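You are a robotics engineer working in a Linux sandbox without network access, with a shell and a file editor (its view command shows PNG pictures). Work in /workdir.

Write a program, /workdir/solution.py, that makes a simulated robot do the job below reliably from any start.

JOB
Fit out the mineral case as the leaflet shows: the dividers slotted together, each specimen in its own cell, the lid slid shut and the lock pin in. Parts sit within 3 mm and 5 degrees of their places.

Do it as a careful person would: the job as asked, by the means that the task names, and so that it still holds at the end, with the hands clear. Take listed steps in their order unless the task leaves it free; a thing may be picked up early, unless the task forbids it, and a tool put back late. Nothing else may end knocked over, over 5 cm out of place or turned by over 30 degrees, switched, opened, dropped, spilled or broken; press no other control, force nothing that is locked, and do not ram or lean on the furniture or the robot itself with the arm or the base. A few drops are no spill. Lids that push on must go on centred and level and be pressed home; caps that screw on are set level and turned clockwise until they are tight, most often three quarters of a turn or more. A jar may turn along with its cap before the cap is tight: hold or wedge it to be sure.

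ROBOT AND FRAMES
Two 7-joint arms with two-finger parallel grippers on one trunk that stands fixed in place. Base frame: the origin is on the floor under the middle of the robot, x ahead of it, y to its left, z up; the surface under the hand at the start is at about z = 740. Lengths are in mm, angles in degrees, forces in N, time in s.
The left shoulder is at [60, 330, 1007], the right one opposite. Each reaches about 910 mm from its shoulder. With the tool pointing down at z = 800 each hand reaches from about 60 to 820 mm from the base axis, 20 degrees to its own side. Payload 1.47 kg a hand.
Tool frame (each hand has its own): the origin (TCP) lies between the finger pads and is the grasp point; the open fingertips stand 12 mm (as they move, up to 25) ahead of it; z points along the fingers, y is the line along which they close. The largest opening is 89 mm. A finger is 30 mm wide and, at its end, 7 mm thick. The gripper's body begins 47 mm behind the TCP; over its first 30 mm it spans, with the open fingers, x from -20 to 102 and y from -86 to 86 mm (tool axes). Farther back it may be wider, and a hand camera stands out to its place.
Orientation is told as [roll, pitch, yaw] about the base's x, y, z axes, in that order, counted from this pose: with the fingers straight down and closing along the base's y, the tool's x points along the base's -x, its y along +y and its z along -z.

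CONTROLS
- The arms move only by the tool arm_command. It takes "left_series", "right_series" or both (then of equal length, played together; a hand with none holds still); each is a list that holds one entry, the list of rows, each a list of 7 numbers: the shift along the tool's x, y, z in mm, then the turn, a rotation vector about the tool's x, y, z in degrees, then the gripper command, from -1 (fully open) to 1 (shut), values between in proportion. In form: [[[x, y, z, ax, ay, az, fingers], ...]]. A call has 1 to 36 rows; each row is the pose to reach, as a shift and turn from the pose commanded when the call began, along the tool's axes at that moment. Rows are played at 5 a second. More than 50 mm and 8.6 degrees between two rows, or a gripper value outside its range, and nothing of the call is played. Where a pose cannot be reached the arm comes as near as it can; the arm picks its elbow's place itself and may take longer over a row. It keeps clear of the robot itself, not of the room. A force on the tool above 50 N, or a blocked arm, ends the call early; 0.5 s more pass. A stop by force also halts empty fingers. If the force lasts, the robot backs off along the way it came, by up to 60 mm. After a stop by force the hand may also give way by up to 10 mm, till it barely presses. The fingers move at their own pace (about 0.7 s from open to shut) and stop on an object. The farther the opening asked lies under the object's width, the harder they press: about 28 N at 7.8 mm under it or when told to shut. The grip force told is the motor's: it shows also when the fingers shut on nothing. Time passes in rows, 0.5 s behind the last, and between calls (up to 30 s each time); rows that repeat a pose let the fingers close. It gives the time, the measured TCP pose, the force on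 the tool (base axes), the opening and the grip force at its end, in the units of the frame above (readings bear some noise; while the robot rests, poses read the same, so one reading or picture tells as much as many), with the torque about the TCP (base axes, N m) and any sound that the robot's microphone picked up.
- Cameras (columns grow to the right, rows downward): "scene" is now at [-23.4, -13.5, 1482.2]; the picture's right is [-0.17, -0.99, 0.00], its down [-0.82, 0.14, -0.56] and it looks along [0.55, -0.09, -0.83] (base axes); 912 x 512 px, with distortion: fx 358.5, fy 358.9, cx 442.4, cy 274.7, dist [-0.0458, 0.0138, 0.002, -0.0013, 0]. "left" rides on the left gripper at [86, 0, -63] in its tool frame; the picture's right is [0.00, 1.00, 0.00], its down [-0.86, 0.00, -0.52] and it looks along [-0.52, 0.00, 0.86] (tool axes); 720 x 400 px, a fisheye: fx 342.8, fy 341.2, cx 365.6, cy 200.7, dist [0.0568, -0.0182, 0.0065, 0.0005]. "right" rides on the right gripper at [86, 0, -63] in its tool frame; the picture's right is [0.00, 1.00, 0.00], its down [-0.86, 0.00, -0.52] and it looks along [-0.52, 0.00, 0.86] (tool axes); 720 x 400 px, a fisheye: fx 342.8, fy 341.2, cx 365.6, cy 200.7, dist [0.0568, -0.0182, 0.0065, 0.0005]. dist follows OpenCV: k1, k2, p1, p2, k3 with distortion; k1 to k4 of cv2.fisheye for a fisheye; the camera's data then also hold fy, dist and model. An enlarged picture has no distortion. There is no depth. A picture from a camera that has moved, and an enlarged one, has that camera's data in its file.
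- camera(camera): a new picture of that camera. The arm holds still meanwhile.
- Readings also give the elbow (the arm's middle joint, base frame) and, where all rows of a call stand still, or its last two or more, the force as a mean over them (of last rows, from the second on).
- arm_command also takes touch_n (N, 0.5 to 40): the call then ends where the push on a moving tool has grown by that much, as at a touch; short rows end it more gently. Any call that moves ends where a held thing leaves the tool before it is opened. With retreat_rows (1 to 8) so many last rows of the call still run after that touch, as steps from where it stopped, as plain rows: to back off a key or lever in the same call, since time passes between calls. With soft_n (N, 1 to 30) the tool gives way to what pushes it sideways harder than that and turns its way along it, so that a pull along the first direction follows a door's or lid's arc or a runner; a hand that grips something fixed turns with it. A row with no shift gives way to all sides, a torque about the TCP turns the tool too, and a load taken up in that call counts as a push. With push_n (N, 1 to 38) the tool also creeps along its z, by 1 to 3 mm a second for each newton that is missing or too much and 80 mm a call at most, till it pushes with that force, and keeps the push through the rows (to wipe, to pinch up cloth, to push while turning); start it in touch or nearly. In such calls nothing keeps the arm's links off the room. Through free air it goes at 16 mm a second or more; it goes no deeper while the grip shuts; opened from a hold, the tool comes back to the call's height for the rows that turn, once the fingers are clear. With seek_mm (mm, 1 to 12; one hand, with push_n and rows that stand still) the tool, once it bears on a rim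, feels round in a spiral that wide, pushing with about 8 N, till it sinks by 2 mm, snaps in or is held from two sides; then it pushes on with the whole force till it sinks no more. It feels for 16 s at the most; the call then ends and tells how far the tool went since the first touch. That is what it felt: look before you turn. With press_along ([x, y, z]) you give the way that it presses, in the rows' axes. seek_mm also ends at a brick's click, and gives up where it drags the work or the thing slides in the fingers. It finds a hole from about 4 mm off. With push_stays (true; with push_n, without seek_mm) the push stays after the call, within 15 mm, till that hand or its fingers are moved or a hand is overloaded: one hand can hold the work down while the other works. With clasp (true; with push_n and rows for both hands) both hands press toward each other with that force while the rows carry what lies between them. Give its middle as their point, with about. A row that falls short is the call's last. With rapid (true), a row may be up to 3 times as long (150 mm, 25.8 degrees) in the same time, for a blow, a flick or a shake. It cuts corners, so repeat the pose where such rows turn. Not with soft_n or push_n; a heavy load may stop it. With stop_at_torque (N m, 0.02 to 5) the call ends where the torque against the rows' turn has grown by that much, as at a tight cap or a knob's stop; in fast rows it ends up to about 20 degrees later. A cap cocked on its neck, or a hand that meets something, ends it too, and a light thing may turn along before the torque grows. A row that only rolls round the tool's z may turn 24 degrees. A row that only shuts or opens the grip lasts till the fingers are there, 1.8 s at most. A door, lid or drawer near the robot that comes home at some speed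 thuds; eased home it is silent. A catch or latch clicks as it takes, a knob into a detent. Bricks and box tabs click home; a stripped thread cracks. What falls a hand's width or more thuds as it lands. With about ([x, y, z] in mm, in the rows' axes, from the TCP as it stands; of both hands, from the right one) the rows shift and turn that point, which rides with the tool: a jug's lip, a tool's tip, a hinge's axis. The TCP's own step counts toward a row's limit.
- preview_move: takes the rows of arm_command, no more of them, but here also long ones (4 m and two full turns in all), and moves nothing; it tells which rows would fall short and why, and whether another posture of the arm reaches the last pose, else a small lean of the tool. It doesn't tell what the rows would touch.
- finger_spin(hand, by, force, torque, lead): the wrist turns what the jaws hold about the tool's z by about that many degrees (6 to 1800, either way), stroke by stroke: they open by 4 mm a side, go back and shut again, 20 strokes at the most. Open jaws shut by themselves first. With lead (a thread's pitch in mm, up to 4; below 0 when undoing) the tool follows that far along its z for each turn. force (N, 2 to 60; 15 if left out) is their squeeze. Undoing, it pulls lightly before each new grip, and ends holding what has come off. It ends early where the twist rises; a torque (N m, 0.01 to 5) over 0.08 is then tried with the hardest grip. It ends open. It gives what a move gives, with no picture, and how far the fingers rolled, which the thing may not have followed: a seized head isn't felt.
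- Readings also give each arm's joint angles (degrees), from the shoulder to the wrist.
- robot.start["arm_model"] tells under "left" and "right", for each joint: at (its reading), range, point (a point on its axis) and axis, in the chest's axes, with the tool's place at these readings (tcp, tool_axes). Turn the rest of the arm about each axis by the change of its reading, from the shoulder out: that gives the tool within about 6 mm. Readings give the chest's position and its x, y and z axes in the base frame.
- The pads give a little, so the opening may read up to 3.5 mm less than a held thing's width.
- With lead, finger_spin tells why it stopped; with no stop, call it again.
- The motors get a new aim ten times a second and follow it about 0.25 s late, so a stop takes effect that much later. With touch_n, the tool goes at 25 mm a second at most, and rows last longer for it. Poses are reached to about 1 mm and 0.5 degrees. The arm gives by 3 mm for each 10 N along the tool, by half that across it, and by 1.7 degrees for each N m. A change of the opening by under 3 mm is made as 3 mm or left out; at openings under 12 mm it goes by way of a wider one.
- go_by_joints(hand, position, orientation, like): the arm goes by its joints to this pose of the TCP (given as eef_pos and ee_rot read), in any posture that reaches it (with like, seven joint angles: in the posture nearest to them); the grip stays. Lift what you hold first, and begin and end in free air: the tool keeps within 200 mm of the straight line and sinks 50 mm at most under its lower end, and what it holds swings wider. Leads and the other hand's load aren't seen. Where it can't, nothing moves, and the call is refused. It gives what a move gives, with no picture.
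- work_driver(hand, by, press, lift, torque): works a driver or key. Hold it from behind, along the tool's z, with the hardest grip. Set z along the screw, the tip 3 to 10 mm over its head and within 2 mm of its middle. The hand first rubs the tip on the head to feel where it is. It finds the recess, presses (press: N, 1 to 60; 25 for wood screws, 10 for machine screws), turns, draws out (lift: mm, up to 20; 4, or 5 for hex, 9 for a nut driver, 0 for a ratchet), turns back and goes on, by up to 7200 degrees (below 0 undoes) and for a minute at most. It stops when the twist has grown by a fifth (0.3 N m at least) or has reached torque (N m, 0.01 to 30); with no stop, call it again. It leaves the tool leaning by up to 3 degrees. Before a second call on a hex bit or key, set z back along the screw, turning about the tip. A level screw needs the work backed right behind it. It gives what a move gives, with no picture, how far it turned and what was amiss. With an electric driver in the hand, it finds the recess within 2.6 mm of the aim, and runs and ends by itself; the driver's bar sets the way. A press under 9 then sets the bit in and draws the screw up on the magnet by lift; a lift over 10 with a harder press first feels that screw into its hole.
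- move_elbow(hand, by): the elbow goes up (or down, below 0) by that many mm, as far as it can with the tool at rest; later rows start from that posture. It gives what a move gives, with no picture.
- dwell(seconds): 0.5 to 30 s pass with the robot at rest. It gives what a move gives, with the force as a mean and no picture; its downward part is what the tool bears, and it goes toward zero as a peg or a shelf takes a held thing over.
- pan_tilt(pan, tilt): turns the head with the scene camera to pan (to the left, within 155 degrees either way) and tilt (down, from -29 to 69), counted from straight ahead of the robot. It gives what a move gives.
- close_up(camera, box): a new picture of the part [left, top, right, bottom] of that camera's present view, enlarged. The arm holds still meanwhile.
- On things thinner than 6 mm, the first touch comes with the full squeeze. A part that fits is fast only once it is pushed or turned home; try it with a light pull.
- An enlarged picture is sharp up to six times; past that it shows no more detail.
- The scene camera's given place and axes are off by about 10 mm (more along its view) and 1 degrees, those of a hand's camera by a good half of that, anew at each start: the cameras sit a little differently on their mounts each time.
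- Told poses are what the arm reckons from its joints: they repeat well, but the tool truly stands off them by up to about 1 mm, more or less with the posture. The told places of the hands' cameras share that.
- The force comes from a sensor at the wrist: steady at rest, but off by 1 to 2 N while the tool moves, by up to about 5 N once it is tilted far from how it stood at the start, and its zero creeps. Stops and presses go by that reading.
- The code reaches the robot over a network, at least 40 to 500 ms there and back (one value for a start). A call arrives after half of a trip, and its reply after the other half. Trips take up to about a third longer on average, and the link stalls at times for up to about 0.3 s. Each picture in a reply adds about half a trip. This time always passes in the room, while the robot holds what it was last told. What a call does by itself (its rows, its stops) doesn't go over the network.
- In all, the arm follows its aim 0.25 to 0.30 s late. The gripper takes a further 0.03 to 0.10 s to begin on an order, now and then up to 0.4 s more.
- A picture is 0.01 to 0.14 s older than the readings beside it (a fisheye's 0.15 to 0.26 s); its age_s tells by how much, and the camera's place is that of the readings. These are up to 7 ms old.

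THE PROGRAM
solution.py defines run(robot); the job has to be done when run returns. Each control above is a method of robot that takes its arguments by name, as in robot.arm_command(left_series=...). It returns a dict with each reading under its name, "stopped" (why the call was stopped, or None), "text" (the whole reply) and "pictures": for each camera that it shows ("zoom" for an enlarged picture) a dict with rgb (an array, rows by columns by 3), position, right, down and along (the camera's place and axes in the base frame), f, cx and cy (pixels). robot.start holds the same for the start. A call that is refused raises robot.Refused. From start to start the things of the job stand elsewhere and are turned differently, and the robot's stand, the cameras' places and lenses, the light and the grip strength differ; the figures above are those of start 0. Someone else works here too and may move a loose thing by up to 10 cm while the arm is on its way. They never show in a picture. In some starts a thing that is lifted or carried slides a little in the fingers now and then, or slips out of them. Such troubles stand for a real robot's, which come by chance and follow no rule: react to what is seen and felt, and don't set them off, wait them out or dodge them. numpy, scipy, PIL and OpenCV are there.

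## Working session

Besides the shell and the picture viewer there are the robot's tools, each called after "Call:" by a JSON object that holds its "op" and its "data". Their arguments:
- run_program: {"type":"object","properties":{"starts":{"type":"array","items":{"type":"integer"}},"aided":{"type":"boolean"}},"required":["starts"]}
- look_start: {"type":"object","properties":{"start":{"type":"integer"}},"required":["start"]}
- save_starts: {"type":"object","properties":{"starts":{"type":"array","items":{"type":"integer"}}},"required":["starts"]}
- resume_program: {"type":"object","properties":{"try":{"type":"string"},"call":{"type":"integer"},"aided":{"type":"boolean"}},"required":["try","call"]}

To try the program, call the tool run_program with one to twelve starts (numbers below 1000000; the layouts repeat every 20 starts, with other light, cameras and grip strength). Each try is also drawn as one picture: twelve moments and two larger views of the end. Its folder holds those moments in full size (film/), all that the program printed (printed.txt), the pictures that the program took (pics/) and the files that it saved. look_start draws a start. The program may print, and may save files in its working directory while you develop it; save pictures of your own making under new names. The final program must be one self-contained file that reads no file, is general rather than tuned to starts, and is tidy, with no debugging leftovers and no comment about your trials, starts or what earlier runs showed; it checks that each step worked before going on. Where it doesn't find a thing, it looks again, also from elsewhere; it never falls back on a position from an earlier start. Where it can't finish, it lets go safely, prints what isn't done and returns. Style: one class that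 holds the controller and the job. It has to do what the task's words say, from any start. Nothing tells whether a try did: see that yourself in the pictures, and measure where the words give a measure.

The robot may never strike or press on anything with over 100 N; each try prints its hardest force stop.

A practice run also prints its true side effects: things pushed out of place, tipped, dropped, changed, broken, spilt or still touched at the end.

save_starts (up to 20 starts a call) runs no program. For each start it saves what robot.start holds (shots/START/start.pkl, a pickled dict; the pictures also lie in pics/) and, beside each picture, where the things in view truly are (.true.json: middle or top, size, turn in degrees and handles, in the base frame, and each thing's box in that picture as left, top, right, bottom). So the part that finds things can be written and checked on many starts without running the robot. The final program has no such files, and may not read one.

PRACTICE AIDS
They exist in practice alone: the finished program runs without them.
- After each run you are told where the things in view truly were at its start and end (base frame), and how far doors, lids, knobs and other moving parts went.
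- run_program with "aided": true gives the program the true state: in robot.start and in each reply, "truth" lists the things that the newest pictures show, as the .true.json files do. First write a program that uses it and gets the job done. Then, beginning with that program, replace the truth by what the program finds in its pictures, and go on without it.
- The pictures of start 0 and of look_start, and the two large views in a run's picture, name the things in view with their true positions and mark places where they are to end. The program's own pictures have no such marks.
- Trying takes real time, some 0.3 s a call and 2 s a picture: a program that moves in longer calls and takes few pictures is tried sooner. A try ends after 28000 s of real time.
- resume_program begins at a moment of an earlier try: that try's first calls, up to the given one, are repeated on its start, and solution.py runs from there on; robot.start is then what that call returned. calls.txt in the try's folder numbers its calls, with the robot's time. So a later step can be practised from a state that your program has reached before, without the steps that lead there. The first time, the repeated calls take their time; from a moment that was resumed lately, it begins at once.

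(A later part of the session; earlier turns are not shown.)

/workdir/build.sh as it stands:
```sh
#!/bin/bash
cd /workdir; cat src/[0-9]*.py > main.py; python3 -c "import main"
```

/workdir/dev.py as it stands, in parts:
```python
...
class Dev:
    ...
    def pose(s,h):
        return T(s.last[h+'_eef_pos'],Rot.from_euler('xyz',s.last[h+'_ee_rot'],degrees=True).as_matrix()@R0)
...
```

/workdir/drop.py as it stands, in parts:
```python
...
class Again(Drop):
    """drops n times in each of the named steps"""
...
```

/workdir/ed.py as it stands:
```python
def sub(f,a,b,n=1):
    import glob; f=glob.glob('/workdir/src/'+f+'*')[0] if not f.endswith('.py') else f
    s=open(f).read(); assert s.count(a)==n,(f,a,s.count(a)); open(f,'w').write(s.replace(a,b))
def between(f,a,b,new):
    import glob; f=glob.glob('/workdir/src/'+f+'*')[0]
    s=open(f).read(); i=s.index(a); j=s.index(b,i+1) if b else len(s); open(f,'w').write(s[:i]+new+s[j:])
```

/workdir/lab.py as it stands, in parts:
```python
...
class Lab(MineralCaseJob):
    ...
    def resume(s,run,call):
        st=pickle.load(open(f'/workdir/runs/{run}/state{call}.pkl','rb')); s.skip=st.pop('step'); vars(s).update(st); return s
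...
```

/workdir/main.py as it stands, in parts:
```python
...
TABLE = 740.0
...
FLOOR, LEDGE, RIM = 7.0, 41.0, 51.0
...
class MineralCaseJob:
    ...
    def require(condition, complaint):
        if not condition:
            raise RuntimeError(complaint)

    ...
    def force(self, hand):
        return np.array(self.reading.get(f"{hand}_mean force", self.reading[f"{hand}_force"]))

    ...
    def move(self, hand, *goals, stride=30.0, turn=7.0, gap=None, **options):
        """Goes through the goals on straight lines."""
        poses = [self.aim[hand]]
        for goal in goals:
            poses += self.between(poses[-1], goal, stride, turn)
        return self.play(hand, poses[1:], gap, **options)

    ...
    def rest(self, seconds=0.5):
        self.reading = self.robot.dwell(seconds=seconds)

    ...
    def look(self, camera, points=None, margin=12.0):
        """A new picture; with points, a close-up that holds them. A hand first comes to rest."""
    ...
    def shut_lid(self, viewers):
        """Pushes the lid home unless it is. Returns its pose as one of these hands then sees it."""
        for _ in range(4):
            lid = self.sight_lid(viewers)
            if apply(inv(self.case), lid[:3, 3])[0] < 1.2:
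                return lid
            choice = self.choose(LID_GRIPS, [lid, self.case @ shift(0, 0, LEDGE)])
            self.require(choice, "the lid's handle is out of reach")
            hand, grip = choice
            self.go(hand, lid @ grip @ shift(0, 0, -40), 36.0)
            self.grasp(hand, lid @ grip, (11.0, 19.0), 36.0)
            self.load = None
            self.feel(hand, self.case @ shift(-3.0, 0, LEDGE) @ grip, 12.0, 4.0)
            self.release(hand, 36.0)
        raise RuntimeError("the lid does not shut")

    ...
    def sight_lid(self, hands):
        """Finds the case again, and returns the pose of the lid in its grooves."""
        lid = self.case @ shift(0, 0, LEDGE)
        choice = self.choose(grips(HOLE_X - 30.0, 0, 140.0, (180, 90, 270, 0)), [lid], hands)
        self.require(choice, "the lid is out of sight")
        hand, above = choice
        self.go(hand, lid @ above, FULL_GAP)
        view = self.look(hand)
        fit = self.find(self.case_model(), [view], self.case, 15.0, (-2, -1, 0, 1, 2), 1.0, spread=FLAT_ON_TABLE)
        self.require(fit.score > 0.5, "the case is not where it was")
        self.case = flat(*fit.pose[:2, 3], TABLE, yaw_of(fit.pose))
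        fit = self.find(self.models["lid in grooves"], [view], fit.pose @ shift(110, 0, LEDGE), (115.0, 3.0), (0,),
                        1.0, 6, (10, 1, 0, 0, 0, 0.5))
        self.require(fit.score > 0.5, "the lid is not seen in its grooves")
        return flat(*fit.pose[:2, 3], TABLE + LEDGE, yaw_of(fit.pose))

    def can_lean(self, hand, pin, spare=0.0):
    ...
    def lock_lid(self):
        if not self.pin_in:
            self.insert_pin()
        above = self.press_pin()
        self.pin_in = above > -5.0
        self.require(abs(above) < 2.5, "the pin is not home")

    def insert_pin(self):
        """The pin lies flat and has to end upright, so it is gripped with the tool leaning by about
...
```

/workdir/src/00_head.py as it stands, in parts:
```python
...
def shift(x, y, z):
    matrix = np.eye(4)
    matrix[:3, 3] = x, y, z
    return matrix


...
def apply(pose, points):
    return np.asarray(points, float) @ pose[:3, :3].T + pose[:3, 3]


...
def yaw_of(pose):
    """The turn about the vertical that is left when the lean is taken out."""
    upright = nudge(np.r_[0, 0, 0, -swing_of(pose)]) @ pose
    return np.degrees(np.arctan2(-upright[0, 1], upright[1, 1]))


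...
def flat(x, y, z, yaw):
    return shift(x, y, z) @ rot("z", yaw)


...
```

Call:
{"op": "resume_program", "data": {"try": "032_start48", "call": 510, "aided": true}}

```text
start 48: the program ran to its end; ended at 1122 s after 61 calls; force stops 0; side effects: none; picture: runs/033_start48/film.png
truly, at the start (base frame, mm): mineral case middle [536.0, -159.0, 765.0], turned -87.0 degrees; short divider middle [390.0, -427.0, 757.0], turned -103.0 degrees; short divider middle [419.0, -434.0, 757.0], turned -103.0 degrees; short divider middle [448.0, -441.0, 757.0], turned -103.0 degrees; long divider middle [477.0, -447.0, 757.0], turned -103.0 degrees; long divider middle [507.0, -454.0, 757.0], turned -103.0 degrees; pyrite specimen middle [427.0, 339.0, 755.0], turned 51.0 degrees; malachite specimen middle [670.0, 235.0, 755.0], turned -96.0 degrees; quartz specimen middle [656.0, 312.0, 755.0], turned 118.0 degrees; garnet specimen middle [696.0, -135.0, 753.0], turned -154.0 degrees; lapis specimen middle [389.0, -33.0, 754.0], turned 174.0 degrees; calcite specimen middle [675.0, 22.0, 753.0], turned -66.0 degrees; obsidian specimen middle [560.0, 83.0, 755.0], turned -103.0 degrees; sulphur specimen middle [393.0, 231.0, 755.0], turned -100.0 degrees; amethyst specimen middle [469.0, 130.0, 755.0], turned -30.0 degrees; galena specimen middle [491.0, 215.0, 754.0], turned -135.0 degrees
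truly, at the end (base frame, mm): mineral case middle [539.0, -158.0, 765.0], turned -88.0 degrees; short divider middle [540.0, -208.0, 757.0], turned 2.0 degrees; short divider middle [539.0, -154.0, 757.0], turned 2.0 degrees; short divider middle [537.0, -100.0, 757.0], turned 2.0 degrees; long divider middle [512.0, -155.0, 757.0], turned 92.0 degrees; long divider middle [565.0, -154.0, 757.0], turned 92.0 degrees; pyrite specimen middle [591.0, -72.0, 762.0], turned -89.0 degrees; malachite specimen middle [591.0, -126.0, 762.0], turned -88.0 degrees; quartz specimen middle [594.0, -180.0, 762.0], turned -88.0 degrees; garnet specimen middle [595.0, -234.0, 760.0], turned -89.0 degrees; lapis specimen middle [537.0, -73.0, 761.0], turned -88.0 degrees; calcite specimen middle [539.0, -128.0, 760.0], turned -88.0 degrees; obsidian specimen middle [540.0, -181.0, 762.0], turned -88.0 degrees; sulphur specimen middle [542.0, -235.0, 762.0], turned -89.0 degrees; amethyst specimen middle [482.0, -75.0, 762.0], turned -88.0 degrees; galena specimen middle [483.0, -130.0, 761.0], turned -89.0 degrees
lock_lid(): lost.
The case is fitted out and locked.
```

```bash
cd /workdir; W=170 ./lg 033_start48 "feel\|TROUBLE\|find\|track\|gap 1[0-9]" 40; ls runs/033_start48/film | tail -3
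```

```text
   find survey (539.4 -158.2 740.0 | yaw -88.36 tilt 0.0) moved [-0.1 -0.2  0.   0.   0.   0.1] score 0.92/1103
#11 camera scene
   SURVEY (539.6 -158.3 740.0 | yaw -88.46 tilt 0.0) {'lid': [], 'pin': [[456.0, -289.0]]}
#12 close_up scene
#13 close_up scene
#14 close_up scene
#15 close_up scene
#16 close_up scene
#17 close_up scene
   find survey (539.4 -158.2 740.0 | yaw -88.36 tilt 0.0) moved [-0.1 -0.2  0.   0.   0.   0.1] score 0.92/1103
#18 camera scene
   SURVEY (539.6 -158.3 740.0 | yaw -88.46 tilt 0.0) {'lid': [], 'pin': [[456.0, -289.0]]}
#19 camera scene
#20 t1027.8 go_by_joints hand=right position=[400.0, -330.0, 1000.0] -> [399.9, -331.1, 1000.0] [0.2, 0.0, 180.0] F[0.1, 0.3, 0.3]  gap 8.1  
#21 t1031.0  right=12 -> [542.0, -242.2, 941.7] [0.2, -0.1, 91.4] F[0.1, 0.4, 0.7]  gap 88.9  
#23 camera right
   find sight_lid (539.5 -158.1 739.8 | yaw -88.44 tilt 0.0) moved [-0.2 -0.  -0.2  0.   0.   0. ] score 0.84/420
   find sight_lid (540.3 -157.8 780.8 | yaw -88.38 tilt 0.0) moved [-110.2    0.8    0.     0.     0.     0.1] score 0.92/239
#24 t1040.2  right=31 -> [461.6, -291.4, 842.7] [0.1, -0.1, -30.0] F[0.1, 0.9, 0.6]  gap 31.7  
#26 close_up right
   find inspect (454.7 -288.7 747.0 | yaw 146.98 tilt 0.0) moved [ 1.3  0.4  0.   0.   0.  -3. ] score 0.75/124
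#27 t1050.2  right=36 -> [450.6, -284.9, 845.1] [0.0, 0.0, 56.8] F[-0.2, 0.1, 0.4]  gap 51.5  
#28 t1052.0  right=1 -> [450.9, -284.3, 842.0] [0.0, 0.0, 56.9] F[0.0, 0.4, 0.4]  gap 51.5  
#29 t1056.7  right=19 touch_n=5.0 -> [450.6, -284.0, 767.1] [0.0, 0.0, 56.9] F[0.0, 0.2, 0.5]  gap 51.5  
   feel grasp left 0.0
#30 t1058.3  right=3 -> [450.6, -284.1, 767.2] [0.0, 0.0, 56.9] F[0.1, 0.2, 0.5]  gap 41.1  
#31 t1060.1  right=4 -> [450.8, -284.0, 792.5] [0.0, 0.0, 56.9] F[0.1, 0.1, -0.1]  gap 41.1  
#32 t1064.7  right=19 -> [615.1, -500.2, 812.4] [0.0, -0.1, 163.2] F[0.1, 0.4, 0.5]  gap 41.1  
#33 t1067.6  right=10 touch_n=4.0 -> [614.8, -499.9, 775.7] [0.0, -0.1, 163.2] F[0.1, 0.2, 0.3]  gap 41.1  
   feel set_down left 0.0
#34 t1069.6  right=4 touch_n=3.0 -> [614.9, -500.3, 767.2] [0.0, -0.1, 163.2] F[-0.1, 0.4, 1.0]  gap 41.1 STOP r4 dF as much as was asked; the commanded pose now lies on 
   feel set_down left 2.9
#35 t1071.2  right=3 -> [614.9, -500.4, 767.2] [0.0, -0.1, 163.2] F[0.1, 0.3, 0.4]  gap 58.5  
#36 t1073.2  right=5 -> [614.8, -499.6, 827.5] [0.0, -0.1, 163.2] F[0.1, 0.2, 0.6]  gap 58.5  
#37 t1076.9  right=14 -> [616.8, -487.7, 841.8] [-0.1, -0.1, 73.8] F[0.1, 0.2, 0.5]  gap 32.5  
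#39 close_up right
   find inspect (618.7 -493.6 747.0 | yaw -106.95 tilt 0.0) moved [-2.4  3.2  0.   0.   0.  -0.4] score 0.92/124
#40 t1081.6  right=9 -> [622.4, -479.0, 824.4] [0.2, 50.2, 73.1] F[0.4, 0.1, -0.3]  gap 32.5  
#41 t1084.8  right=12 touch_n=5.0 -> [622.1, -479.1, 777.0] [0.2, 50.2, 73.1] F[0.7, 0.1, 0.1]  gap 32.5  
   feel insert_pin left 0.0
09_1082s.png
10_1082s.png
11_1122s.pngawk: warning: escape sequence `\|' treated as plain `|'
```

View /workdir/runs/033_start48/film.png

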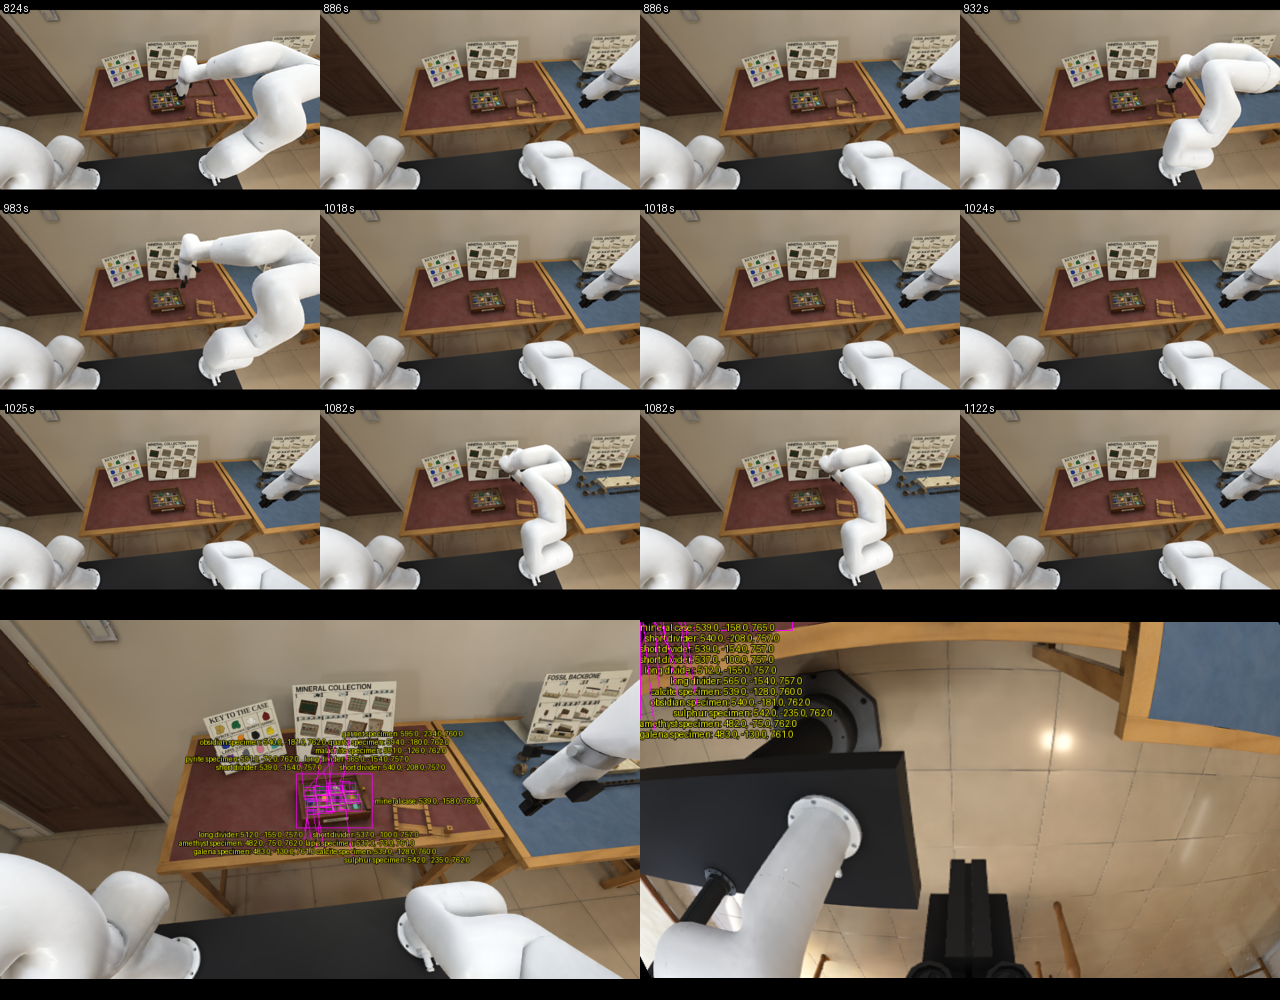

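```bash
cd /workdir; cat > /tmp/e.py <<'EOF'
from ed import *
sub('80','''            lid = self.sight_lid(viewers)
            if apply(inv(self.case), lid[:3, 3])[0] < 1.2:
''','''            lid, out = self.sight_lid(viewers)
            if out < 1.2:
''')
sub('80','"""Finds the case again, and returns the pose of the lid in its grooves."""','"""Finds the case again, and returns the pose of the lid in its grooves and how far it stands out."""')
sub('80','''        return flat(*fit.pose[:2, 3], TABLE + LEDGE, yaw_of(fit.pose))
''','''        return flat(*fit.pose[:2, 3], TABLE + LEDGE, yaw_of(fit.pose)), apply(inv(self.case), fit.pose[:3, 3])[0]
''')
sub('80','''        self.require(abs(above) < 2.5, "the pin is not home")
''','''        self.require(abs(above) < 2.5, "the pin is not home")
        self.require(self.sight_lid([self.active])[1] < 3.0, "the lid is not shut")
''')
EOF
PYTHONPATH=. python3 /tmp/e.py; ./build.sh
cat >> drop.py <<'EOF'
def which(robot,cands):
    """the (run, call) whose clock matches"""
    def clock(run,call): return float(open(f'/workdir/runs/{run}/calls.txt').read().split('\n')[call-1].split()[1])
    return min(cands,key=lambda c:abs(clock(*c[:2])-robot.start['clock']))
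EOF
cat > solution.py <<'EOF'
import sys; sys.path.insert(0,'/workdir')
from drop import *
def run(robot):
    r,c=which(robot,[('031_start39',443),('031_start40',415),('031_start51',566)])
    Again(robot,{'slide_lid':2,'lock_lid':3},seed=c).resume(r,c).run()
EOF
```

```text
(no output)
```

Call:
{"op": "resume_program", "data": {"try": "031_start39", "call": 443}}

```text
start 39: the program ran to its end; ended at 2613 s after 652 calls; force stops 0; side effects: none; picture: runs/034_start39/film.png
truly, at the start (base frame, mm): mineral case middle [364.0, -158.0, 765.0], turned -179.0 degrees; short divider middle [292.0, -377.0, 757.0], turned -92.0 degrees; short divider middle [321.0, -378.0, 757.0], turned -92.0 degrees; short divider middle [351.0, -379.0, 757.0], turned -92.0 degrees; long divider middle [381.0, -380.0, 757.0], turned -92.0 degrees; long divider middle [411.0, -381.0, 757.0], turned -92.0 degrees; pyrite specimen middle [465.0, 319.0, 755.0], turned -101.0 degrees; malachite specimen middle [442.0, 232.0, 755.0], turned 40.0 degrees; quartz specimen middle [320.0, 224.0, 755.0], turned -126.0 degrees; garnet specimen middle [518.0, -2.0, 753.0], turned -108.0 degrees; lapis specimen middle [615.0, -9.0, 754.0], turned 78.0 degrees; calcite specimen middle [420.0, 48.0, 753.0], turned -114.0 degrees; obsidian specimen middle [371.0, 415.0, 755.0], turned 64.0 degrees; sulphur specimen middle [345.0, 133.0, 755.0], turned 107.0 degrees; amethyst specimen middle [570.0, 342.0, 755.0], turned -147.0 degrees; galena specimen middle [336.0, 18.0, 754.0], turned 51.0 degrees
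truly, at the end (base frame, mm): mineral case middle [426.0, -139.0, 765.0], turned 109.0 degrees; short divider middle [409.0, -92.0, 757.0], turned 19.0 degrees; short divider middle [445.0, -194.0, 757.0], turned 19.0 degrees; short divider middle [427.0, -143.0, 757.0], turned 19.0 degrees; long divider middle [452.0, -134.0, 757.0], turned -71.0 degrees; long divider middle [402.0, -151.0, 757.0], turned -71.0 degrees; pyrite specimen middle [403.0, -236.0, 762.0], turned 108.0 degrees; malachite specimen middle [384.0, -185.0, 762.0], turned 109.0 degrees; quartz specimen middle [367.0, -136.0, 762.0], turned 109.0 degrees; garnet specimen middle [350.0, -84.0, 760.0], turned 109.0 degrees; lapis specimen middle [454.0, -219.0, 761.0], turned 109.0 degrees; calcite specimen middle [436.0, -169.0, 760.0], turned 108.0 degrees; obsidian specimen middle [418.0, -117.0, 762.0], turned 109.0 degrees; sulphur specimen middle [400.0, -66.0, 762.0], turned 110.0 degrees; amethyst specimen middle [505.0, -201.0, 762.0], turned 111.0 degrees; galena specimen middle [487.0, -151.0, 761.0], turned 110.0 degrees
slide_lid(): it was lost on the way.
slide_lid(): it was lost on the way.
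slide_lid(): it is nowhere to be seen within reach.
slide_lid(): it is nowhere to be seen within reach.
slide_lid(): the left hand did not get there.
lock_lid(): it was lost on the way.
lock_lid(): it was lost on the way.
The case is fitted out and locked.
```

Call:
{"op": "resume_program", "data": {"try": "031_start40", "call": 415}}

```text
start 40: the program ran to its end; ended at 2735 s after 1237 calls; force stops 0; side effects: none; picture: runs/035_start40/film.png
truly, at the start (base frame, mm): mineral case middle [447.0, -127.0, 765.0], turned 6.0 degrees; short divider middle [332.0, -410.0, 757.0], turned -82.0 degrees; short divider middle [361.0, -406.0, 757.0], turned -82.0 degrees; short divider middle [391.0, -402.0, 757.0], turned -82.0 degrees; long divider middle [421.0, -398.0, 757.0], turned -82.0 degrees; long divider middle [451.0, -394.0, 757.0], turned -82.0 degrees; pyrite specimen middle [649.0, 204.0, 755.0], turned -4.0 degrees; malachite specimen middle [559.0, 361.0, 755.0], turned -85.0 degrees; quartz specimen middle [573.0, 261.0, 755.0], turned -38.0 degrees; garnet specimen middle [442.0, 343.0, 753.0], turned 145.0 degrees; lapis specimen middle [406.0, 166.0, 754.0], turned 2.0 degrees; calcite specimen middle [593.0, 66.0, 753.0], turned -76.0 degrees; obsidian specimen middle [356.0, 285.0, 755.0], turned 60.0 degrees; sulphur specimen middle [661.0, -119.0, 755.0], turned 163.0 degrees; amethyst specimen middle [481.0, 216.0, 755.0], turned -150.0 degrees; galena specimen middle [395.0, 81.0, 754.0], turned -110.0 degrees
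truly, at the end (base frame, mm): mineral case middle [490.0, 114.0, 765.0], turned -65.0 degrees; short divider middle [511.0, 68.0, 757.0], turned 25.0 degrees; short divider middle [466.0, 166.0, 757.0], turned 25.0 degrees; short divider middle [489.0, 117.0, 757.0], turned 25.0 degrees; long divider middle [513.0, 129.0, 757.0], turned -65.0 degrees; long divider middle [463.0, 106.0, 757.0], turned -65.0 degrees; pyrite specimen middle [503.0, 214.0, 762.0], turned -66.0 degrees; malachite specimen middle [525.0, 164.0, 762.0], turned -65.0 degrees; quartz specimen middle [548.0, 114.0, 762.0], turned -65.0 degrees; garnet specimen middle [571.0, 65.0, 760.0], turned -65.0 degrees; lapis specimen middle [455.0, 190.0, 761.0], turned -66.0 degrees; calcite specimen middle [477.0, 140.0, 760.0], turned -66.0 degrees; obsidian specimen middle [500.0, 92.0, 762.0], turned -65.0 degrees; sulphur specimen middle [522.0, 42.0, 762.0], turned -66.0 degrees; amethyst specimen middle [406.0, 168.0, 762.0], turned -65.0 degrees; galena specimen middle [428.0, 119.0, 761.0], turned -66.0 degrees
slide_lid(): it was lost on the way.
slide_lid(): it was lost on the way.
lock_lid(): it was lost on the way.
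lock_lid(): it was lost on the way.
lock_lid(): it is nowhere to be seen within reach.
lock_lid(): it is nowhere to be seen within reach.
lock_lid(): it is nowhere to be seen within reach.
lock_lid(): it is nowhere to be seen within reach.
lock_lid(): it is nowhere to be seen within reach.
lock_lid(): it is nowhere to be seen within reach.
lock_lid(): it is nowhere to be seen within reach.
Not done: the pin
```

Call:
{"op": "resume_program", "data": {"try": "031_start51", "call": 566}}

```text
start 51: the program ran to its end; ended at 1810 s after 422 calls; force stops 0; side effects: none; picture: runs/036_start51/film.png
truly, at the start (base frame, mm): mineral case middle [449.0, -150.0, 765.0], turned -87.0 degrees; short divider middle [290.0, -445.0, 757.0], turned -90.0 degrees; short divider middle [320.0, -445.0, 757.0], turned -90.0 degrees; short divider middle [350.0, -445.0, 757.0], turned -90.0 degrees; long divider middle [380.0, -445.0, 757.0], turned -90.0 degrees; long divider middle [410.0, -445.0, 757.0], turned -90.0 degrees; pyrite specimen middle [300.0, 372.0, 755.0], turned -5.0 degrees; malachite specimen middle [359.0, 191.0, 755.0], turned 64.0 degrees; quartz specimen middle [538.0, 179.0, 755.0], turned -62.0 degrees; garnet specimen middle [332.0, 75.0, 753.0], turned 101.0 degrees; lapis specimen middle [287.0, -50.0, 754.0], turned 15.0 degrees; calcite specimen middle [524.0, 88.0, 753.0], turned -101.0 degrees; obsidian specimen middle [443.0, 162.0, 755.0], turned -84.0 degrees; sulphur specimen middle [595.0, 257.0, 755.0], turned 169.0 degrees; amethyst specimen middle [513.0, 318.0, 755.0], turned -15.0 degrees; galena specimen middle [594.0, -14.0, 754.0], turned 5.0 degrees
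truly, at the end (base frame, mm): mineral case middle [459.0, 31.0, 765.0], turned -107.0 degrees; short divider middle [444.0, -17.0, 757.0], turned -17.0 degrees; short divider middle [476.0, 85.0, 757.0], turned -17.0 degrees; short divider middle [460.0, 34.0, 757.0], turned -17.0 degrees; long divider middle [434.0, 42.0, 757.0], turned -107.0 degrees; long divider middle [486.0, 26.0, 757.0], turned 73.0 degrees; pyrite specimen middle [536.0, 94.0, 762.0], turned -109.0 degrees; malachite specimen middle [519.0, 45.0, 762.0], turned -107.0 degrees; quartz specimen middle [503.0, -8.0, 762.0], turned -107.0 degrees; garnet specimen middle [488.0, -60.0, 760.0], turned -107.0 degrees; lapis specimen middle [484.0, 111.0, 761.0], turned -108.0 degrees; calcite specimen middle [468.0, 60.0, 760.0], turned -108.0 degrees; obsidian specimen middle [452.0, 8.0, 762.0], turned -107.0 degrees; sulphur specimen middle [436.0, -44.0, 762.0], turned -107.0 degrees; amethyst specimen middle [432.0, 127.0, 762.0], turned -107.0 degrees; galena specimen middle [417.0, 76.0, 761.0], turned -108.0 degrees
slide_lid(): it was lost on the way.
slide_lid(): it was lost as it was lifted.
slide_lid(): it was lost on the way.
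slide_lid(): the lid does not run in its grooves.
slide_lid(): the lid does not run in its grooves.
lock_lid(): it was lost on the way.
lock_lid(): it was lost on the way.
lock_lid(): it was lost on the way.
The case is fitted out and locked.
```

```bash
cd /workdir; cat lg; for r in 034_start39 036_start51; do echo == $r; grep -n "DROP\|TROUBLE\|=====\|LEAN\|SURVEY\|held lid" runs/$r/log.txt | cut -c1-190 | awk '{k=$2 $3 $4 $5 $6 $7 $8 $9 $10 $11 $12 $13 $14}; k!=p; {p=k}' | head -48; done
```

```text
#!/bin/bash
# lg RUN [from-pattern] [n]: compact log
f=$(ls -d /workdir/runs/$1*|head -1)/log.txt
sed -E 's/ q\[[^]]*\]//; s/stopped in row ([0-9]+) \((left|right) hand\): /r\1 /; s/the force on the tool changed by/dF/' $f | awk -v p="${2:-=====}" '$0~p{f=1} f' | head -${3:-60} | cut -c1-${W:-190}
== 034_start39
1:   ===== slide_lid () after call 0 real 0
22:   SURVEY (366.5 -159.2 740.0 | yaw -179.72 tilt 0.0) {'pin': [[358.0, -558.0]], 'lid': [[555.0, -428.0]]}
47:   DROP at row 9 of 14 (420.0 -330.0 845.0 | yaw -72.92 tilt 0.0)
50:   TROUBLE it was lost on the way
62:   LEAN (304.5 -352.6 775.2 | yaw 10.74 tilt 12.8) 0.89/902 12s
64:   SURVEY (427.0 -138.5 740.0 | yaw 109.17 tilt 0.0) {'pin': [[358.0, -558.0]], 'lid': [[322.0, -375.0]]}
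70:   LEAN (312.8 -352.0 772.0 | yaw -169.07 tilt 12.7) 0.68/331 4s
78:   LEAN (309.3 -354.0 772.4 | yaw 10.84 tilt 12.5) 0.83/351 3s
90:   DROP at row 7 of 20 (367.0 -112.4 860.7 | yaw -35.66 tilt 7.8)
93:   TROUBLE it was lost on the way
105:   LEAN (441.0 -135.6 750.7 | yaw 108.67 tilt 2.6) 0.72/816 12s
107:   SURVEY (427.2 -138.8 740.0 | yaw 109.17 tilt 0.0) {'pin': [[358.0, -558.0]], 'lid': [[758.0, -122.0]]}
113:   LEAN (443.6 -132.6 761.0 | yaw 109.22 tilt 1.5) 0.62/344 4s
123:   LEAN (441.2 -135.6 750.5 | yaw 108.62 tilt 2.5) 0.73/816 13s
125:   SURVEY (427.2 -138.8 740.0 | yaw 109.17 tilt 0.0) {'pin': [[358.0, -558.0]], 'lid': [[758.0, -122.0]]}
131:   LEAN (428.7 -137.5 757.6 | yaw 109.06 tilt 1.9) 0.62/351 4s
134:   LEAN (411.0 -154.9 742.0 | yaw 108.89 tilt 1.2) 0.59/257 5s
138:   LEAN (428.1 -138.1 761.3 | yaw 109.21 tilt 0.3) 0.64/334 3s
141:   LEAN (440.9 -101.5 748.6 | yaw 109.45 tilt 0.7) 0.55/324 5s
145:   LEAN (428.9 -137.7 757.6 | yaw 109.12 tilt 1.6) 0.60/350 3s
148:   LEAN (329.6 -184.9 707.8 | yaw 97.12 tilt 13.1) 0.75/112 4s
152:   LEAN (345.9 -213.6 785.1 | yaw 138.15 tilt 20.4) 0.49/306 4s
155:   LEAN (435.6 -148.6 789.1 | yaw 108.82 tilt 4.5) 0.70/257 5s
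159:   LEAN (444.2 -132.5 760.1 | yaw 109.04 tilt 0.2) 0.63/351 3s
162:   LEAN (401.6 -152.9 739.7 | yaw 109.08 tilt 0.1) 0.61/225 6s
166:   LEAN (429.5 -138.4 768.8 | yaw 109.06 tilt 3.8) 0.68/334 4s
173:   LEAN (424.0 -138.8 760.7 | yaw 109.39 tilt 1.1) 0.86/183 5s
181:   LEAN (431.7 -136.9 758.8 | yaw 109.00 tilt 2.1) 0.64/351 4s
188:   LEAN (440.2 -130.0 781.6 | yaw 109.12 tilt 0.2) 0.69/189 6s
196:   LEAN (445.7 -132.1 758.7 | yaw 109.10 tilt 2.3) 0.62/351 4s
203:   LEAN (447.9 -72.2 712.1 | yaw 114.98 tilt 34.0) 0.97/99 5s
207:   LEAN (432.3 -130.9 749.7 | yaw 111.55 tilt 5.8) 0.70/277 4s
215:   LEAN (429.2 -137.7 760.3 | yaw 109.10 tilt 1.0) 0.64/351 5s
222:   LEAN (414.2 -148.7 759.7 | yaw 112.10 tilt 2.9) 0.67/248 5s
230:   LEAN (432.2 -136.1 759.2 | yaw 108.66 tilt 8.9) 0.67/336 4s
242:   LEAN (441.1 -135.6 750.7 | yaw 108.59 tilt 2.6) 0.74/816 15s
244:   SURVEY (427.2 -138.8 740.0 | yaw 109.17 tilt 0.0) {'pin': [[358.0, -558.0]], 'lid': [[758.0, -122.0]]}
250:   LEAN (445.3 -132.4 759.5 | yaw 108.94 tilt 1.8) 0.59/343 4s
260:   LEAN (441.4 -135.6 750.2 | yaw 108.58 tilt 2.5) 0.74/816 15s
262:   SURVEY (427.2 -138.8 740.0 | yaw 109.17 tilt 0.0) {'pin': [[358.0, -558.0]], 'lid': [[758.0, -122.0]]}
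268:   LEAN (429.9 -138.4 767.1 | yaw 109.00 tilt 6.9) 0.59/351 4s
271:   LEAN (416.0 -152.9 744.5 | yaw 108.23 tilt 3.2) 0.55/261 6s
275:   LEAN (431.0 -136.1 754.8 | yaw 109.17 tilt 1.0) 0.60/336 4s
278:   LEAN (425.2 -107.9 749.4 | yaw 108.92 tilt 0.8) 0.60/314 5s
282:   LEAN (421.6 -138.5 791.9 | yaw 109.16 tilt 0.2) 0.64/322 4s
285:   LEAN (444.4 -148.7 779.9 | yaw 110.38 tilt 7.0) 0.80/92 5s
293:   LEAN (440.3 -132.3 756.6 | yaw 108.96 tilt 0.6) 0.56/351 4s
300:   LEAN (433.3 -136.5 760.9 | yaw 112.83 tilt 5.9) 0.61/266 6s
== 036_start51
1:   ===== slide_lid () after call 0 real 0
18:   SURVEY (450.9 -149.0 740.0 | yaw -87.57 tilt 0.0) {'pin': [[256.0, -517.0]], 'lid': [[542.0, -462.0]]}
42:   DROP at row 4 of 6 (447.9 -335.0 845.0 | yaw -172.99 tilt 0.0)
45:   TROUBLE it was lost on the way
57:   LEAN (481.1 -450.0 748.5 | yaw 96.35 tilt 4.9) 0.85/1059 13s
59:   SURVEY (459.6 30.6 740.0 | yaw -107.50 tilt 0.0) {'pin': [[256.0, -517.0]], 'lid': [[472.0, -440.0]]}
65:   LEAN (482.2 -450.8 747.5 | yaw 96.28 tilt 4.9) 0.92/351 4s
80:   TROUBLE it was lost as it was lifted
92:   LEAN (481.0 -449.7 748.8 | yaw 96.44 tilt 4.9) 0.85/1059 14s
94:   SURVEY (459.4 30.3 740.0 | yaw -107.52 tilt 0.0) {'pin': [[256.0, -517.0]], 'lid': [[472.0, -440.0]]}
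100:   LEAN (482.4 -450.5 747.5 | yaw 96.36 tilt 4.9) 0.92/351 4s
117:   DROP at row 1 of 3 (363.6 -322.0 845.0 | yaw -12.55 tilt 1.5)
120:   TROUBLE it was lost on the way
132:   LEAN (408.7 -215.9 740.2 | yaw -103.80 tilt 0.1) 0.91/877 13s
134:   SURVEY (459.1 30.3 740.0 | yaw -107.55 tilt 0.0) {'pin': [[256.0, -517.0]], 'lid': [[410.0, -215.0]]}
153:   held lid [ 0.6 -0.6 -0.   0.  -0.1  0.1]
197:   LEAN (408.8 -214.9 740.4 | yaw -103.65 tilt 0.1) 0.91/876 16s
199:   SURVEY (459.5 30.1 740.0 | yaw -107.55 tilt 0.0) {'pin': [[256.0, -517.0]], 'lid': [[410.0, -215.0]]}
218:   held lid [ 0.6  0.7 -0.4  0.  -0.2  0.1]
262:   LEAN (409.8 -214.3 740.3 | yaw -103.22 tilt 0.2) 0.92/876 16s
264:   SURVEY (459.7 30.5 740.0 | yaw -107.47 tilt 0.0) {'pin': [[256.0, -517.0]], 'lid': [[410.0, -215.0]]}
283:   held lid [ 0.5 -0.  -0.4  0.   0.1  0.1]
314:   ===== lock_lid () after call 238 real 502
325:   SURVEY (459.3 29.7 740.0 | yaw -107.65 tilt 0.0) {'pin': [[256.0, -517.0]], 'lid': []}
368:   SURVEY (459.3 29.9 740.0 | yaw -107.58 tilt 0.0) {'pin': [[342.0, -244.0]], 'lid': []}
379:   DROP at row 3 of 20 (343.3 -207.7 845.0 | yaw 72.13 tilt 0.0)
382:   TROUBLE it was lost on the way
395:   SURVEY (459.3 29.9 740.0 | yaw -107.58 tilt 0.0) {'pin': [[327.0, -228.0]], 'lid': []}
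419:   DROP at row 12 of 19 (332.5 70.0 845.0 | yaw 62.16 tilt 0.0)
422:   TROUBLE it was lost on the way
435:   SURVEY (459.5 30.3 740.0 | yaw -107.57 tilt 0.0) {'pin': [[291.0, 34.0]], 'lid': []}
459:   DROP at row 5 of 11 (314.0 112.3 845.0 | yaw 56.52 tilt 0.0)
462:   TROUBLE it was lost on the way
475:   SURVEY (459.4 29.7 740.0 | yaw -107.62 tilt 0.0) {'pin': [[274.0, 62.0]], 'lid': []}
```

```bash
cd /workdir; sed -n '150,186p;216,250p' runs/036_start51/log.txt | sed -E 's/ q\[[^]]*\]//; s/stopped in row ([0-9]+) \((left|right) hand\): /r\1 /; s/the force on the tool changed by/dF/' | grep -v "feel enter_lid left 0.0" | cut -c1-165
```

```text
#126 t1293.3  right=4 -> [381.2, -328.0, 796.6] [-0.1, 0.1, 165.9] F[0.3, -0.7, -0.2]  gap 16.0  
#127 t1294.8  right=4 -> [363.5, -322.8, 843.4] [1.4, -0.1, 167.6] F[0.0, -0.5, -0.3]  gap 16.0  
#129 camera right
   held lid [ 0.6 -0.6 -0.   0.  -0.1  0.1]
#130 t1298.8  right=7 touch_n=4.0 -> [363.9, -322.6, 822.6] [1.5, 0.4, 167.0] F[0.3, -0.7, -0.6]  gap 16.0  
#131 t1300.4  right=5 touch_n=4.0 -> [367.3, -310.5, 822.9] [1.5, 0.4, 167.0] F[0.1, -0.4, 0.0]  gap 16.0  
#132 t1301.8  right=3 touch_n=4.0 -> [374.6, -312.7, 822.7] [1.5, 0.2, 167.4] F[-0.9, 0.0, -0.2]  gap 16.0  
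#133 t1304.0  right=8 touch_n=4.0 -> [358.1, -296.3, 823.0] [1.7, 0.0, 162.3] F[-0.1, -0.2, -0.2]  gap 16.0  
#134 t1305.3  right=3 touch_n=4.0 -> [357.3, -296.5, 815.1] [1.2, 0.2, 162.2] F[0.2, -0.1, 1.0]  gap 16.0  
#135 t1306.9  right=5 touch_n=4.0 -> [360.9, -283.1, 814.3] [1.3, 0.2, 162.2] F[0.2, -0.5, 0.7]  gap 16.0  
#136 t1308.6  right=5 touch_n=4.0 -> [366.2, -267.0, 813.8] [0.9, 0.2, 162.2] F[-0.1, -0.4, 0.4]  gap 16.0  
#137 t1310.8  right=8 touch_n=4.0 -> [375.0, -238.1, 813.5] [0.7, 0.1, 162.3] F[0.4, -0.5, -0.3]  gap 16.0  
#138 t1313.3  right=8 touch_n=4.0 -> [384.2, -210.2, 812.5] [0.2, 0.0, 162.2] F[-0.2, -0.2, 0.3]  gap 16.0  
#139 t1318.1  right=15 touch_n=4.0 -> [402.6, -153.1, 812.4] [0.2, 0.0, 162.2] F[-0.2, -0.5, 1.8]  gap 16.0 STOP r15 dF as much as was asked; the commanded pose now 
   feel enter_lid left 1.1
#140 t1319.2  right=16 touch_n=4.0 -> [402.7, -152.4, 812.4] [0.2, 0.0, 162.2] F[-0.8, -0.3, 2.4] T[0.15, 0.09, 0.05] gap 16.0 STOP r2 dF as much as was asked; the c
   feel enter_lid left 60.2
#141 t1320.3  right=16 touch_n=4.0 -> [403.3, -149.2, 812.2] [0.2, 0.0, 162.3] F[-0.2, 0.2, 1.5]  gap 16.0 STOP r3 dF as much as was asked; the commanded pose now li
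   feel enter_lid left 56.9
#142 t1321.3  right=15 touch_n=4.0 -> [403.3, -149.1, 812.2] [0.2, 0.0, 162.2] F[-0.5, -0.1, 1.2]  gap 16.0 STOP r2 dF as much as was asked; the commanded pose now l
   feel enter_lid left 56.8
#143 t1328.2  right=30 -> [349.0, -319.1, 810.8] [-0.3, 0.4, 162.1] F[0.3, -0.3, -0.3]  gap 16.0  
#144 t1330.0  right=6 -> [382.1, -327.3, 814.5] [-0.2, 0.2, 166.2] F[0.0, -0.3, -0.1]  gap 16.0  
#145 t1332.8  right=10 touch_n=4.0 -> [381.8, -327.0, 777.1] [-0.2, 0.1, 166.1] F[0.4, -0.1, -0.3]  gap 16.0  
   feel set_down left 0.0
#146 t1334.3  right=4 touch_n=3.0 -> [382.5, -327.2, 771.8] [-0.2, 0.2, 166.1] F[0.0, -0.5, 1.6]  gap 16.0 STOP r4 dF as much as was asked; the commanded pose now li
   feel set_down left 3.0
#147 t1335.8  right=3 -> [381.4, -327.1, 771.9] [-0.3, 0.2, 166.1] F[-0.1, -0.1, 1.2]  gap 35.5  
#173 t1389.7  right=4 -> [363.4, -323.1, 843.4] [1.5, -0.4, 167.1] F[0.3, -0.4, -0.4]  gap 16.0  
#175 camera right
   held lid [ 0.6  0.7 -0.4  0.  -0.2  0.1]
#176 t1393.8  right=7 touch_n=4.0 -> [362.9, -322.2, 823.3] [1.7, 0.1, 167.6] F[0.2, -0.2, -0.2]  gap 16.0  
#177 t1395.5  right=5 touch_n=4.0 -> [366.9, -310.1, 823.1] [1.8, 0.1, 167.7] F[0.4, -0.1, -0.6]  gap 16.0  
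#178 t1396.7  right=3 touch_n=4.0 -> [374.0, -312.0, 823.4] [1.7, 0.1, 167.8] F[-0.2, -0.4, -0.1]  gap 16.0  
#179 t1399.0  right=8 touch_n=4.0 -> [356.8, -296.4, 823.4] [1.6, 0.1, 162.6] F[0.1, 0.0, 0.0]  gap 16.0  
#180 t1400.2  right=3 touch_n=4.0 -> [356.8, -295.6, 815.6] [1.2, 0.2, 162.5] F[0.6, -0.1, 1.1]  gap 16.0  
#181 t1401.9  right=5 touch_n=4.0 -> [360.5, -282.0, 815.5] [1.5, 0.1, 162.6] F[0.1, -0.4, 0.4]  gap 16.0  
#182 t1403.5  right=5 touch_n=4.0 -> [365.1, -266.7, 814.4] [1.0, 0.0, 162.6] F[0.4, 0.1, 0.8]  gap 16.0  
#183 t1405.8  right=8 touch_n=4.0 -> [373.9, -237.7, 814.1] [0.6, 0.0, 162.7] F[1.4, -1.0, -0.2]  gap 16.0  
#184 t1408.1  right=8 touch_n=4.0 -> [380.8, -215.4, 813.0] [-0.1, 0.3, 162.6] F[0.8, -0.1, 0.2]  gap 16.0 STOP r8 dF as much as was asked; the commanded pose now li
   feel enter_lid left 7.3
#185 t1409.4  right=2 touch_n=4.0 -> [382.2, -210.5, 813.3] [0.1, 0.1, 162.5] F[0.9, 0.5, 1.0]  gap 16.0 STOP r2 dF as much as was asked; the commanded pose now lies
   feel enter_lid left 2.3
#186 t1410.4  right=16 touch_n=4.0 -> [382.2, -210.5, 813.3] [0.2, 0.1, 162.5] F[0.4, -0.2, 1.0]  gap 16.0 STOP r2 dF as much as was asked; the commanded pose now li
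   feel enter_lid left 62.1
#187 t1411.4  right=16 touch_n=4.0 -> [382.2, -210.6, 813.3] [0.2, 0.1, 162.5] F[0.3, 0.0, 1.5]  gap 16.0 STOP r2 dF as much as was asked; the commanded pose now lie
   feel enter_lid left 62.2
#188 t1412.5  right=16 touch_n=4.0 -> [382.4, -210.3, 813.4] [0.2, 0.1, 162.5] F[0.5, 0.1, 0.8]  gap 16.0 STOP r2 dF as much as was asked; the commanded pose now lie
   feel enter_lid left 61.9
#189 t1417.1  right=19 -> [349.4, -318.9, 812.7] [-0.4, -0.1, 162.6] F[0.2, -0.2, -0.4]  gap 16.0  
#190 t1419.0  right=6 -> [382.9, -326.5, 815.4] [0.0, -0.1, 166.5] F[0.3, -0.5, -0.2]  gap 16.0  
#191 t1421.6  right=10 touch_n=4.0 -> [382.5, -326.4, 778.0] [0.0, -0.1, 166.5] F[0.4, -0.1, -0.3]  gap 16.0  
   feel set_down left 0.0
#192 t1423.0  right=4 touch_n=3.0 -> [382.8, -326.5, 774.0] [0.0, -0.1, 166.5] F[0.2, -0.1, 0.2]  gap 16.0 STOP r4 dF as much as was asked; the commanded pose now li
   feel set_down left 5.0
```

```bash
cd /workdir; sed -n '283,312p' runs/036_start51/log.txt | sed -E 's/ q\[[^]]*\]//; s/stopped in row ([0-9]+) \((left|right) hand\): /r\1 /; s/the force on the tool changed by/dF/' | grep -v "feel enter_lid left 0.0" | cut -c1-135 | tail -14; for r in runs/02[1-9]_* runs/03*; do [ -f $r/log.txt ] && n=$(grep "feel enter_lid" $r/log.txt | awk '{printf "%s ", ($4=="0.0"?".":$4)}') && [ -n "$n" ] && echo $(basename $r) $n; done | cut -c1-200
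```

```text
#225 t1487.6  right=8 touch_n=4.0 -> [356.9, -295.5, 823.5] [1.9, 0.2, 162.5] F[0.6, -0.5, -0.5]  gap 16.0  
#226 t1488.9  right=3 touch_n=4.0 -> [356.9, -295.6, 816.0] [1.4, 0.1, 162.4] F[0.6, -0.5, 0.7]  gap 16.0  
#227 t1490.5  right=5 touch_n=4.0 -> [360.0, -281.5, 815.5] [1.6, 0.2, 162.5] F[0.6, -0.8, 0.2]  gap 16.0  
#228 t1492.2  right=5 touch_n=4.0 -> [365.3, -265.9, 814.5] [1.1, 0.1, 162.4] F[0.3, -0.8, 0.5]  gap 16.0  
#229 t1494.4  right=8 touch_n=4.0 -> [374.1, -237.4, 813.6] [0.8, 0.0, 162.5] F[0.3, -0.3, -0.3]  gap 16.0  
#230 t1496.7  right=8 touch_n=4.0 -> [383.3, -208.8, 812.7] [0.4, -0.1, 162.4] F[0.4, -0.8, 0.0]  gap 16.0  
#231 t1500.3  right=15 touch_n=4.0 -> [401.1, -152.0, 812.5] [0.4, -0.1, 162.4] F[0.1, -1.3, 1.2]  gap 16.0  
#232 t1504.0  right=15 touch_n=4.0 -> [419.1, -94.4, 812.7] [0.5, -0.1, 162.4] F[-0.3, -0.9, 1.1]  gap 16.0  
#233 t1506.3  right=8 touch_n=8.0 -> [424.0, -78.3, 812.8] [0.5, -0.1, 162.3] F[-1.3, -4.8, 1.5] T[-0.05, -0.23, -0.06] gap 16.0  
#234 t1508.2  right=3 -> [424.0, -78.3, 812.8] [0.6, -0.1, 162.3] F[0.0, -0.4, 0.5]  gap 35.5  
#235 t1509.8  right=5 -> [424.1, -75.6, 872.3] [0.3, 0.1, 162.5] F[0.4, -0.5, 0.7]  gap 35.5  
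#236 t1512.9  right=12 -> [432.9, -49.8, 941.3] [-0.3, 0.2, 72.7] F[0.8, -0.1, 0.7]  gap 88.9  
#238 camera right
   find sight_lid (459.3 29.7 740.1 | yaw -107.65 tilt 0.0) moved [ 0.9  0.2  0.1  0.   0.  -0.1] score 0.73/420
021_start24 . . . . . . . 3.2
021_start26 . . . . . . . .
021_start29 . . . . . . . .
021_start31 . . . . . . . .
021_start32 . . . . . . . .
021_start33 . . . . . . . .
021_start35 . . . . . . . .
022_start22 . . . . . . . . . . . .
022_start27 . . . . . . . . . . . .
022_start29 . . . . . . . . . . . .
022_start30 . . . . . . . . . . . .
022_start36 . . . . . . . . . . . .
022_start37 . . . . . . . . . . . .
022_start38 . . . 12.5 . . . 11.2 . . . 10.8 . . . 11.8 . . . 11.2
031_start39 . . . . . . . . . . . .
031_start40 . . . . . . . . . . . .
031_start43 . . . . . . . . . . 54.0 . . . . . . . . . . . .
031_start48 . . . . . . . . . . . .
031_start51 . . . . . . . . . . . .
032_start48 . . . . . . . . . . . .
034_start39 . . . . . . . . . . . .
035_start40 . . . . . . . . . . . .
036_start51 . . . . . . . . . 1.1 60.2 56.9 56.8 . . . . . . . . 7.3 2.3 62.1 62.2 61.9 . . . . . . . . . . . .
```

```bash
cd /workdir; cat > solution.py <<'EOF'
import sys; sys.path.insert(0,'/workdir')
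from drop import *
def run(robot):
    s=Lab(robot); s.grip['right']=0.0; s.active='right'; d=apply(rot('z',-107.55),(-1,0,0))
    for k in range(10):
        s.move('right',shift(*(1.0*d))@s.aim['right']); s.rest(); r=s.reading
        F=s.force('right'); print(k,r['right_eef_pos'],'along %.1f side %.1f up %.1f'%(F@d,F@np.cross((0,0,1),d),F[2]),r['right_torque'])
    s.look('right')
EOF
```

```text
(no output)
```

Call:
{"op": "resume_program", "data": {"try": "036_start51", "call": 754}}

```text
start 51: the program ran to its end; ended at 1451 s after 22 calls; force stops 0; side effects: mc lid is still touched; picture: runs/037_start51/film.png
truly, at the start (base frame, mm): mineral case middle [449.0, -150.0, 765.0], turned -87.0 degrees; short divider middle [290.0, -445.0, 757.0], turned -90.0 degrees; short divider middle [320.0, -445.0, 757.0], turned -90.0 degrees; short divider middle [350.0, -445.0, 757.0], turned -90.0 degrees; long divider middle [380.0, -445.0, 757.0], turned -90.0 degrees; long divider middle [410.0, -445.0, 757.0], turned -90.0 degrees; pyrite specimen middle [300.0, 372.0, 755.0], turned -5.0 degrees; malachite specimen middle [359.0, 191.0, 755.0], turned 64.0 degrees; quartz specimen middle [538.0, 179.0, 755.0], turned -62.0 degrees; garnet specimen middle [332.0, 75.0, 753.0], turned 101.0 degrees; lapis specimen middle [287.0, -50.0, 754.0], turned 15.0 degrees; calcite specimen middle [524.0, 88.0, 753.0], turned -101.0 degrees; obsidian specimen middle [443.0, 162.0, 755.0], turned -84.0 degrees; sulphur specimen middle [595.0, 257.0, 755.0], turned 169.0 degrees; amethyst specimen middle [513.0, 318.0, 755.0], turned -15.0 degrees; galena specimen middle [594.0, -14.0, 754.0], turned 5.0 degrees
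truly, at the end (base frame, mm): mineral case middle [461.0, 37.0, 765.0], turned -107.0 degrees; short divider middle [447.0, -11.0, 757.0], turned -17.0 degrees; short divider middle [478.0, 92.0, 757.0], turned -17.0 degrees; short divider middle [462.0, 40.0, 757.0], turned -17.0 degrees; long divider middle [436.0, 48.0, 757.0], turned -107.0 degrees; long divider middle [489.0, 32.0, 757.0], turned 73.0 degrees; pyrite specimen middle [538.0, 100.0, 762.0], turned -109.0 degrees; malachite specimen middle [522.0, 51.0, 762.0], turned -107.0 degrees; quartz specimen middle [506.0, -2.0, 762.0], turned -108.0 degrees; garnet specimen middle [491.0, -54.0, 760.0], turned -107.0 degrees; lapis specimen middle [487.0, 117.0, 761.0], turned -108.0 degrees; calcite specimen middle [470.0, 66.0, 760.0], turned -108.0 degrees; obsidian specimen middle [454.0, 14.0, 762.0], turned -107.0 degrees; sulphur specimen middle [439.0, -38.0, 762.0], turned -107.0 degrees; amethyst specimen middle [435.0, 133.0, 762.0], turned -107.0 degrees; galena specimen middle [419.0, 82.0, 761.0], turned -107.0 degrees
0 [420.2, -94.6, 813.4] along -0.2 side -0.4 up -0.4 [0.13, 0.04, 0.01]
1 [420.9, -94.0, 813.1] along -2.6 side -1.0 up -1.2 [0.05, 0.05, 0.05]
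2 [420.9, -93.9, 813.1] along -4.3 side -1.3 up -0.8 [-0.03, 0.02, 0.09]
3 [420.9, -93.7, 813.1] along -6.2 side -1.3 up -0.1 [-0.03, 0.04, 0.1]
4 [420.9, -93.7, 813.0] along -7.0 side 0.3 up 0.8 [-0.05, 0.16, 0.07]
5 [421.4, -92.7, 813.0] along -7.7 side 0.2 up 1.6 [-0.06, 0.12, 0.08]
6 [422.1, -91.5, 813.2] along -6.7 side 0.2 up 1.3 [-0.05, 0.08, 0.06]
7 [421.9, -90.6, 813.7] along -6.8 side -0.7 up 0.9 [-0.06, 0.06, 0.06]
8 [423.0, -89.3, 812.8] along -6.4 side -0.7 up 0.5 [-0.09, 0.05, 0.05]
9 [423.1, -88.7, 813.1] along -6.8 side -0.5 up 1.1 [-0.07, 0.05, 0.04]
```

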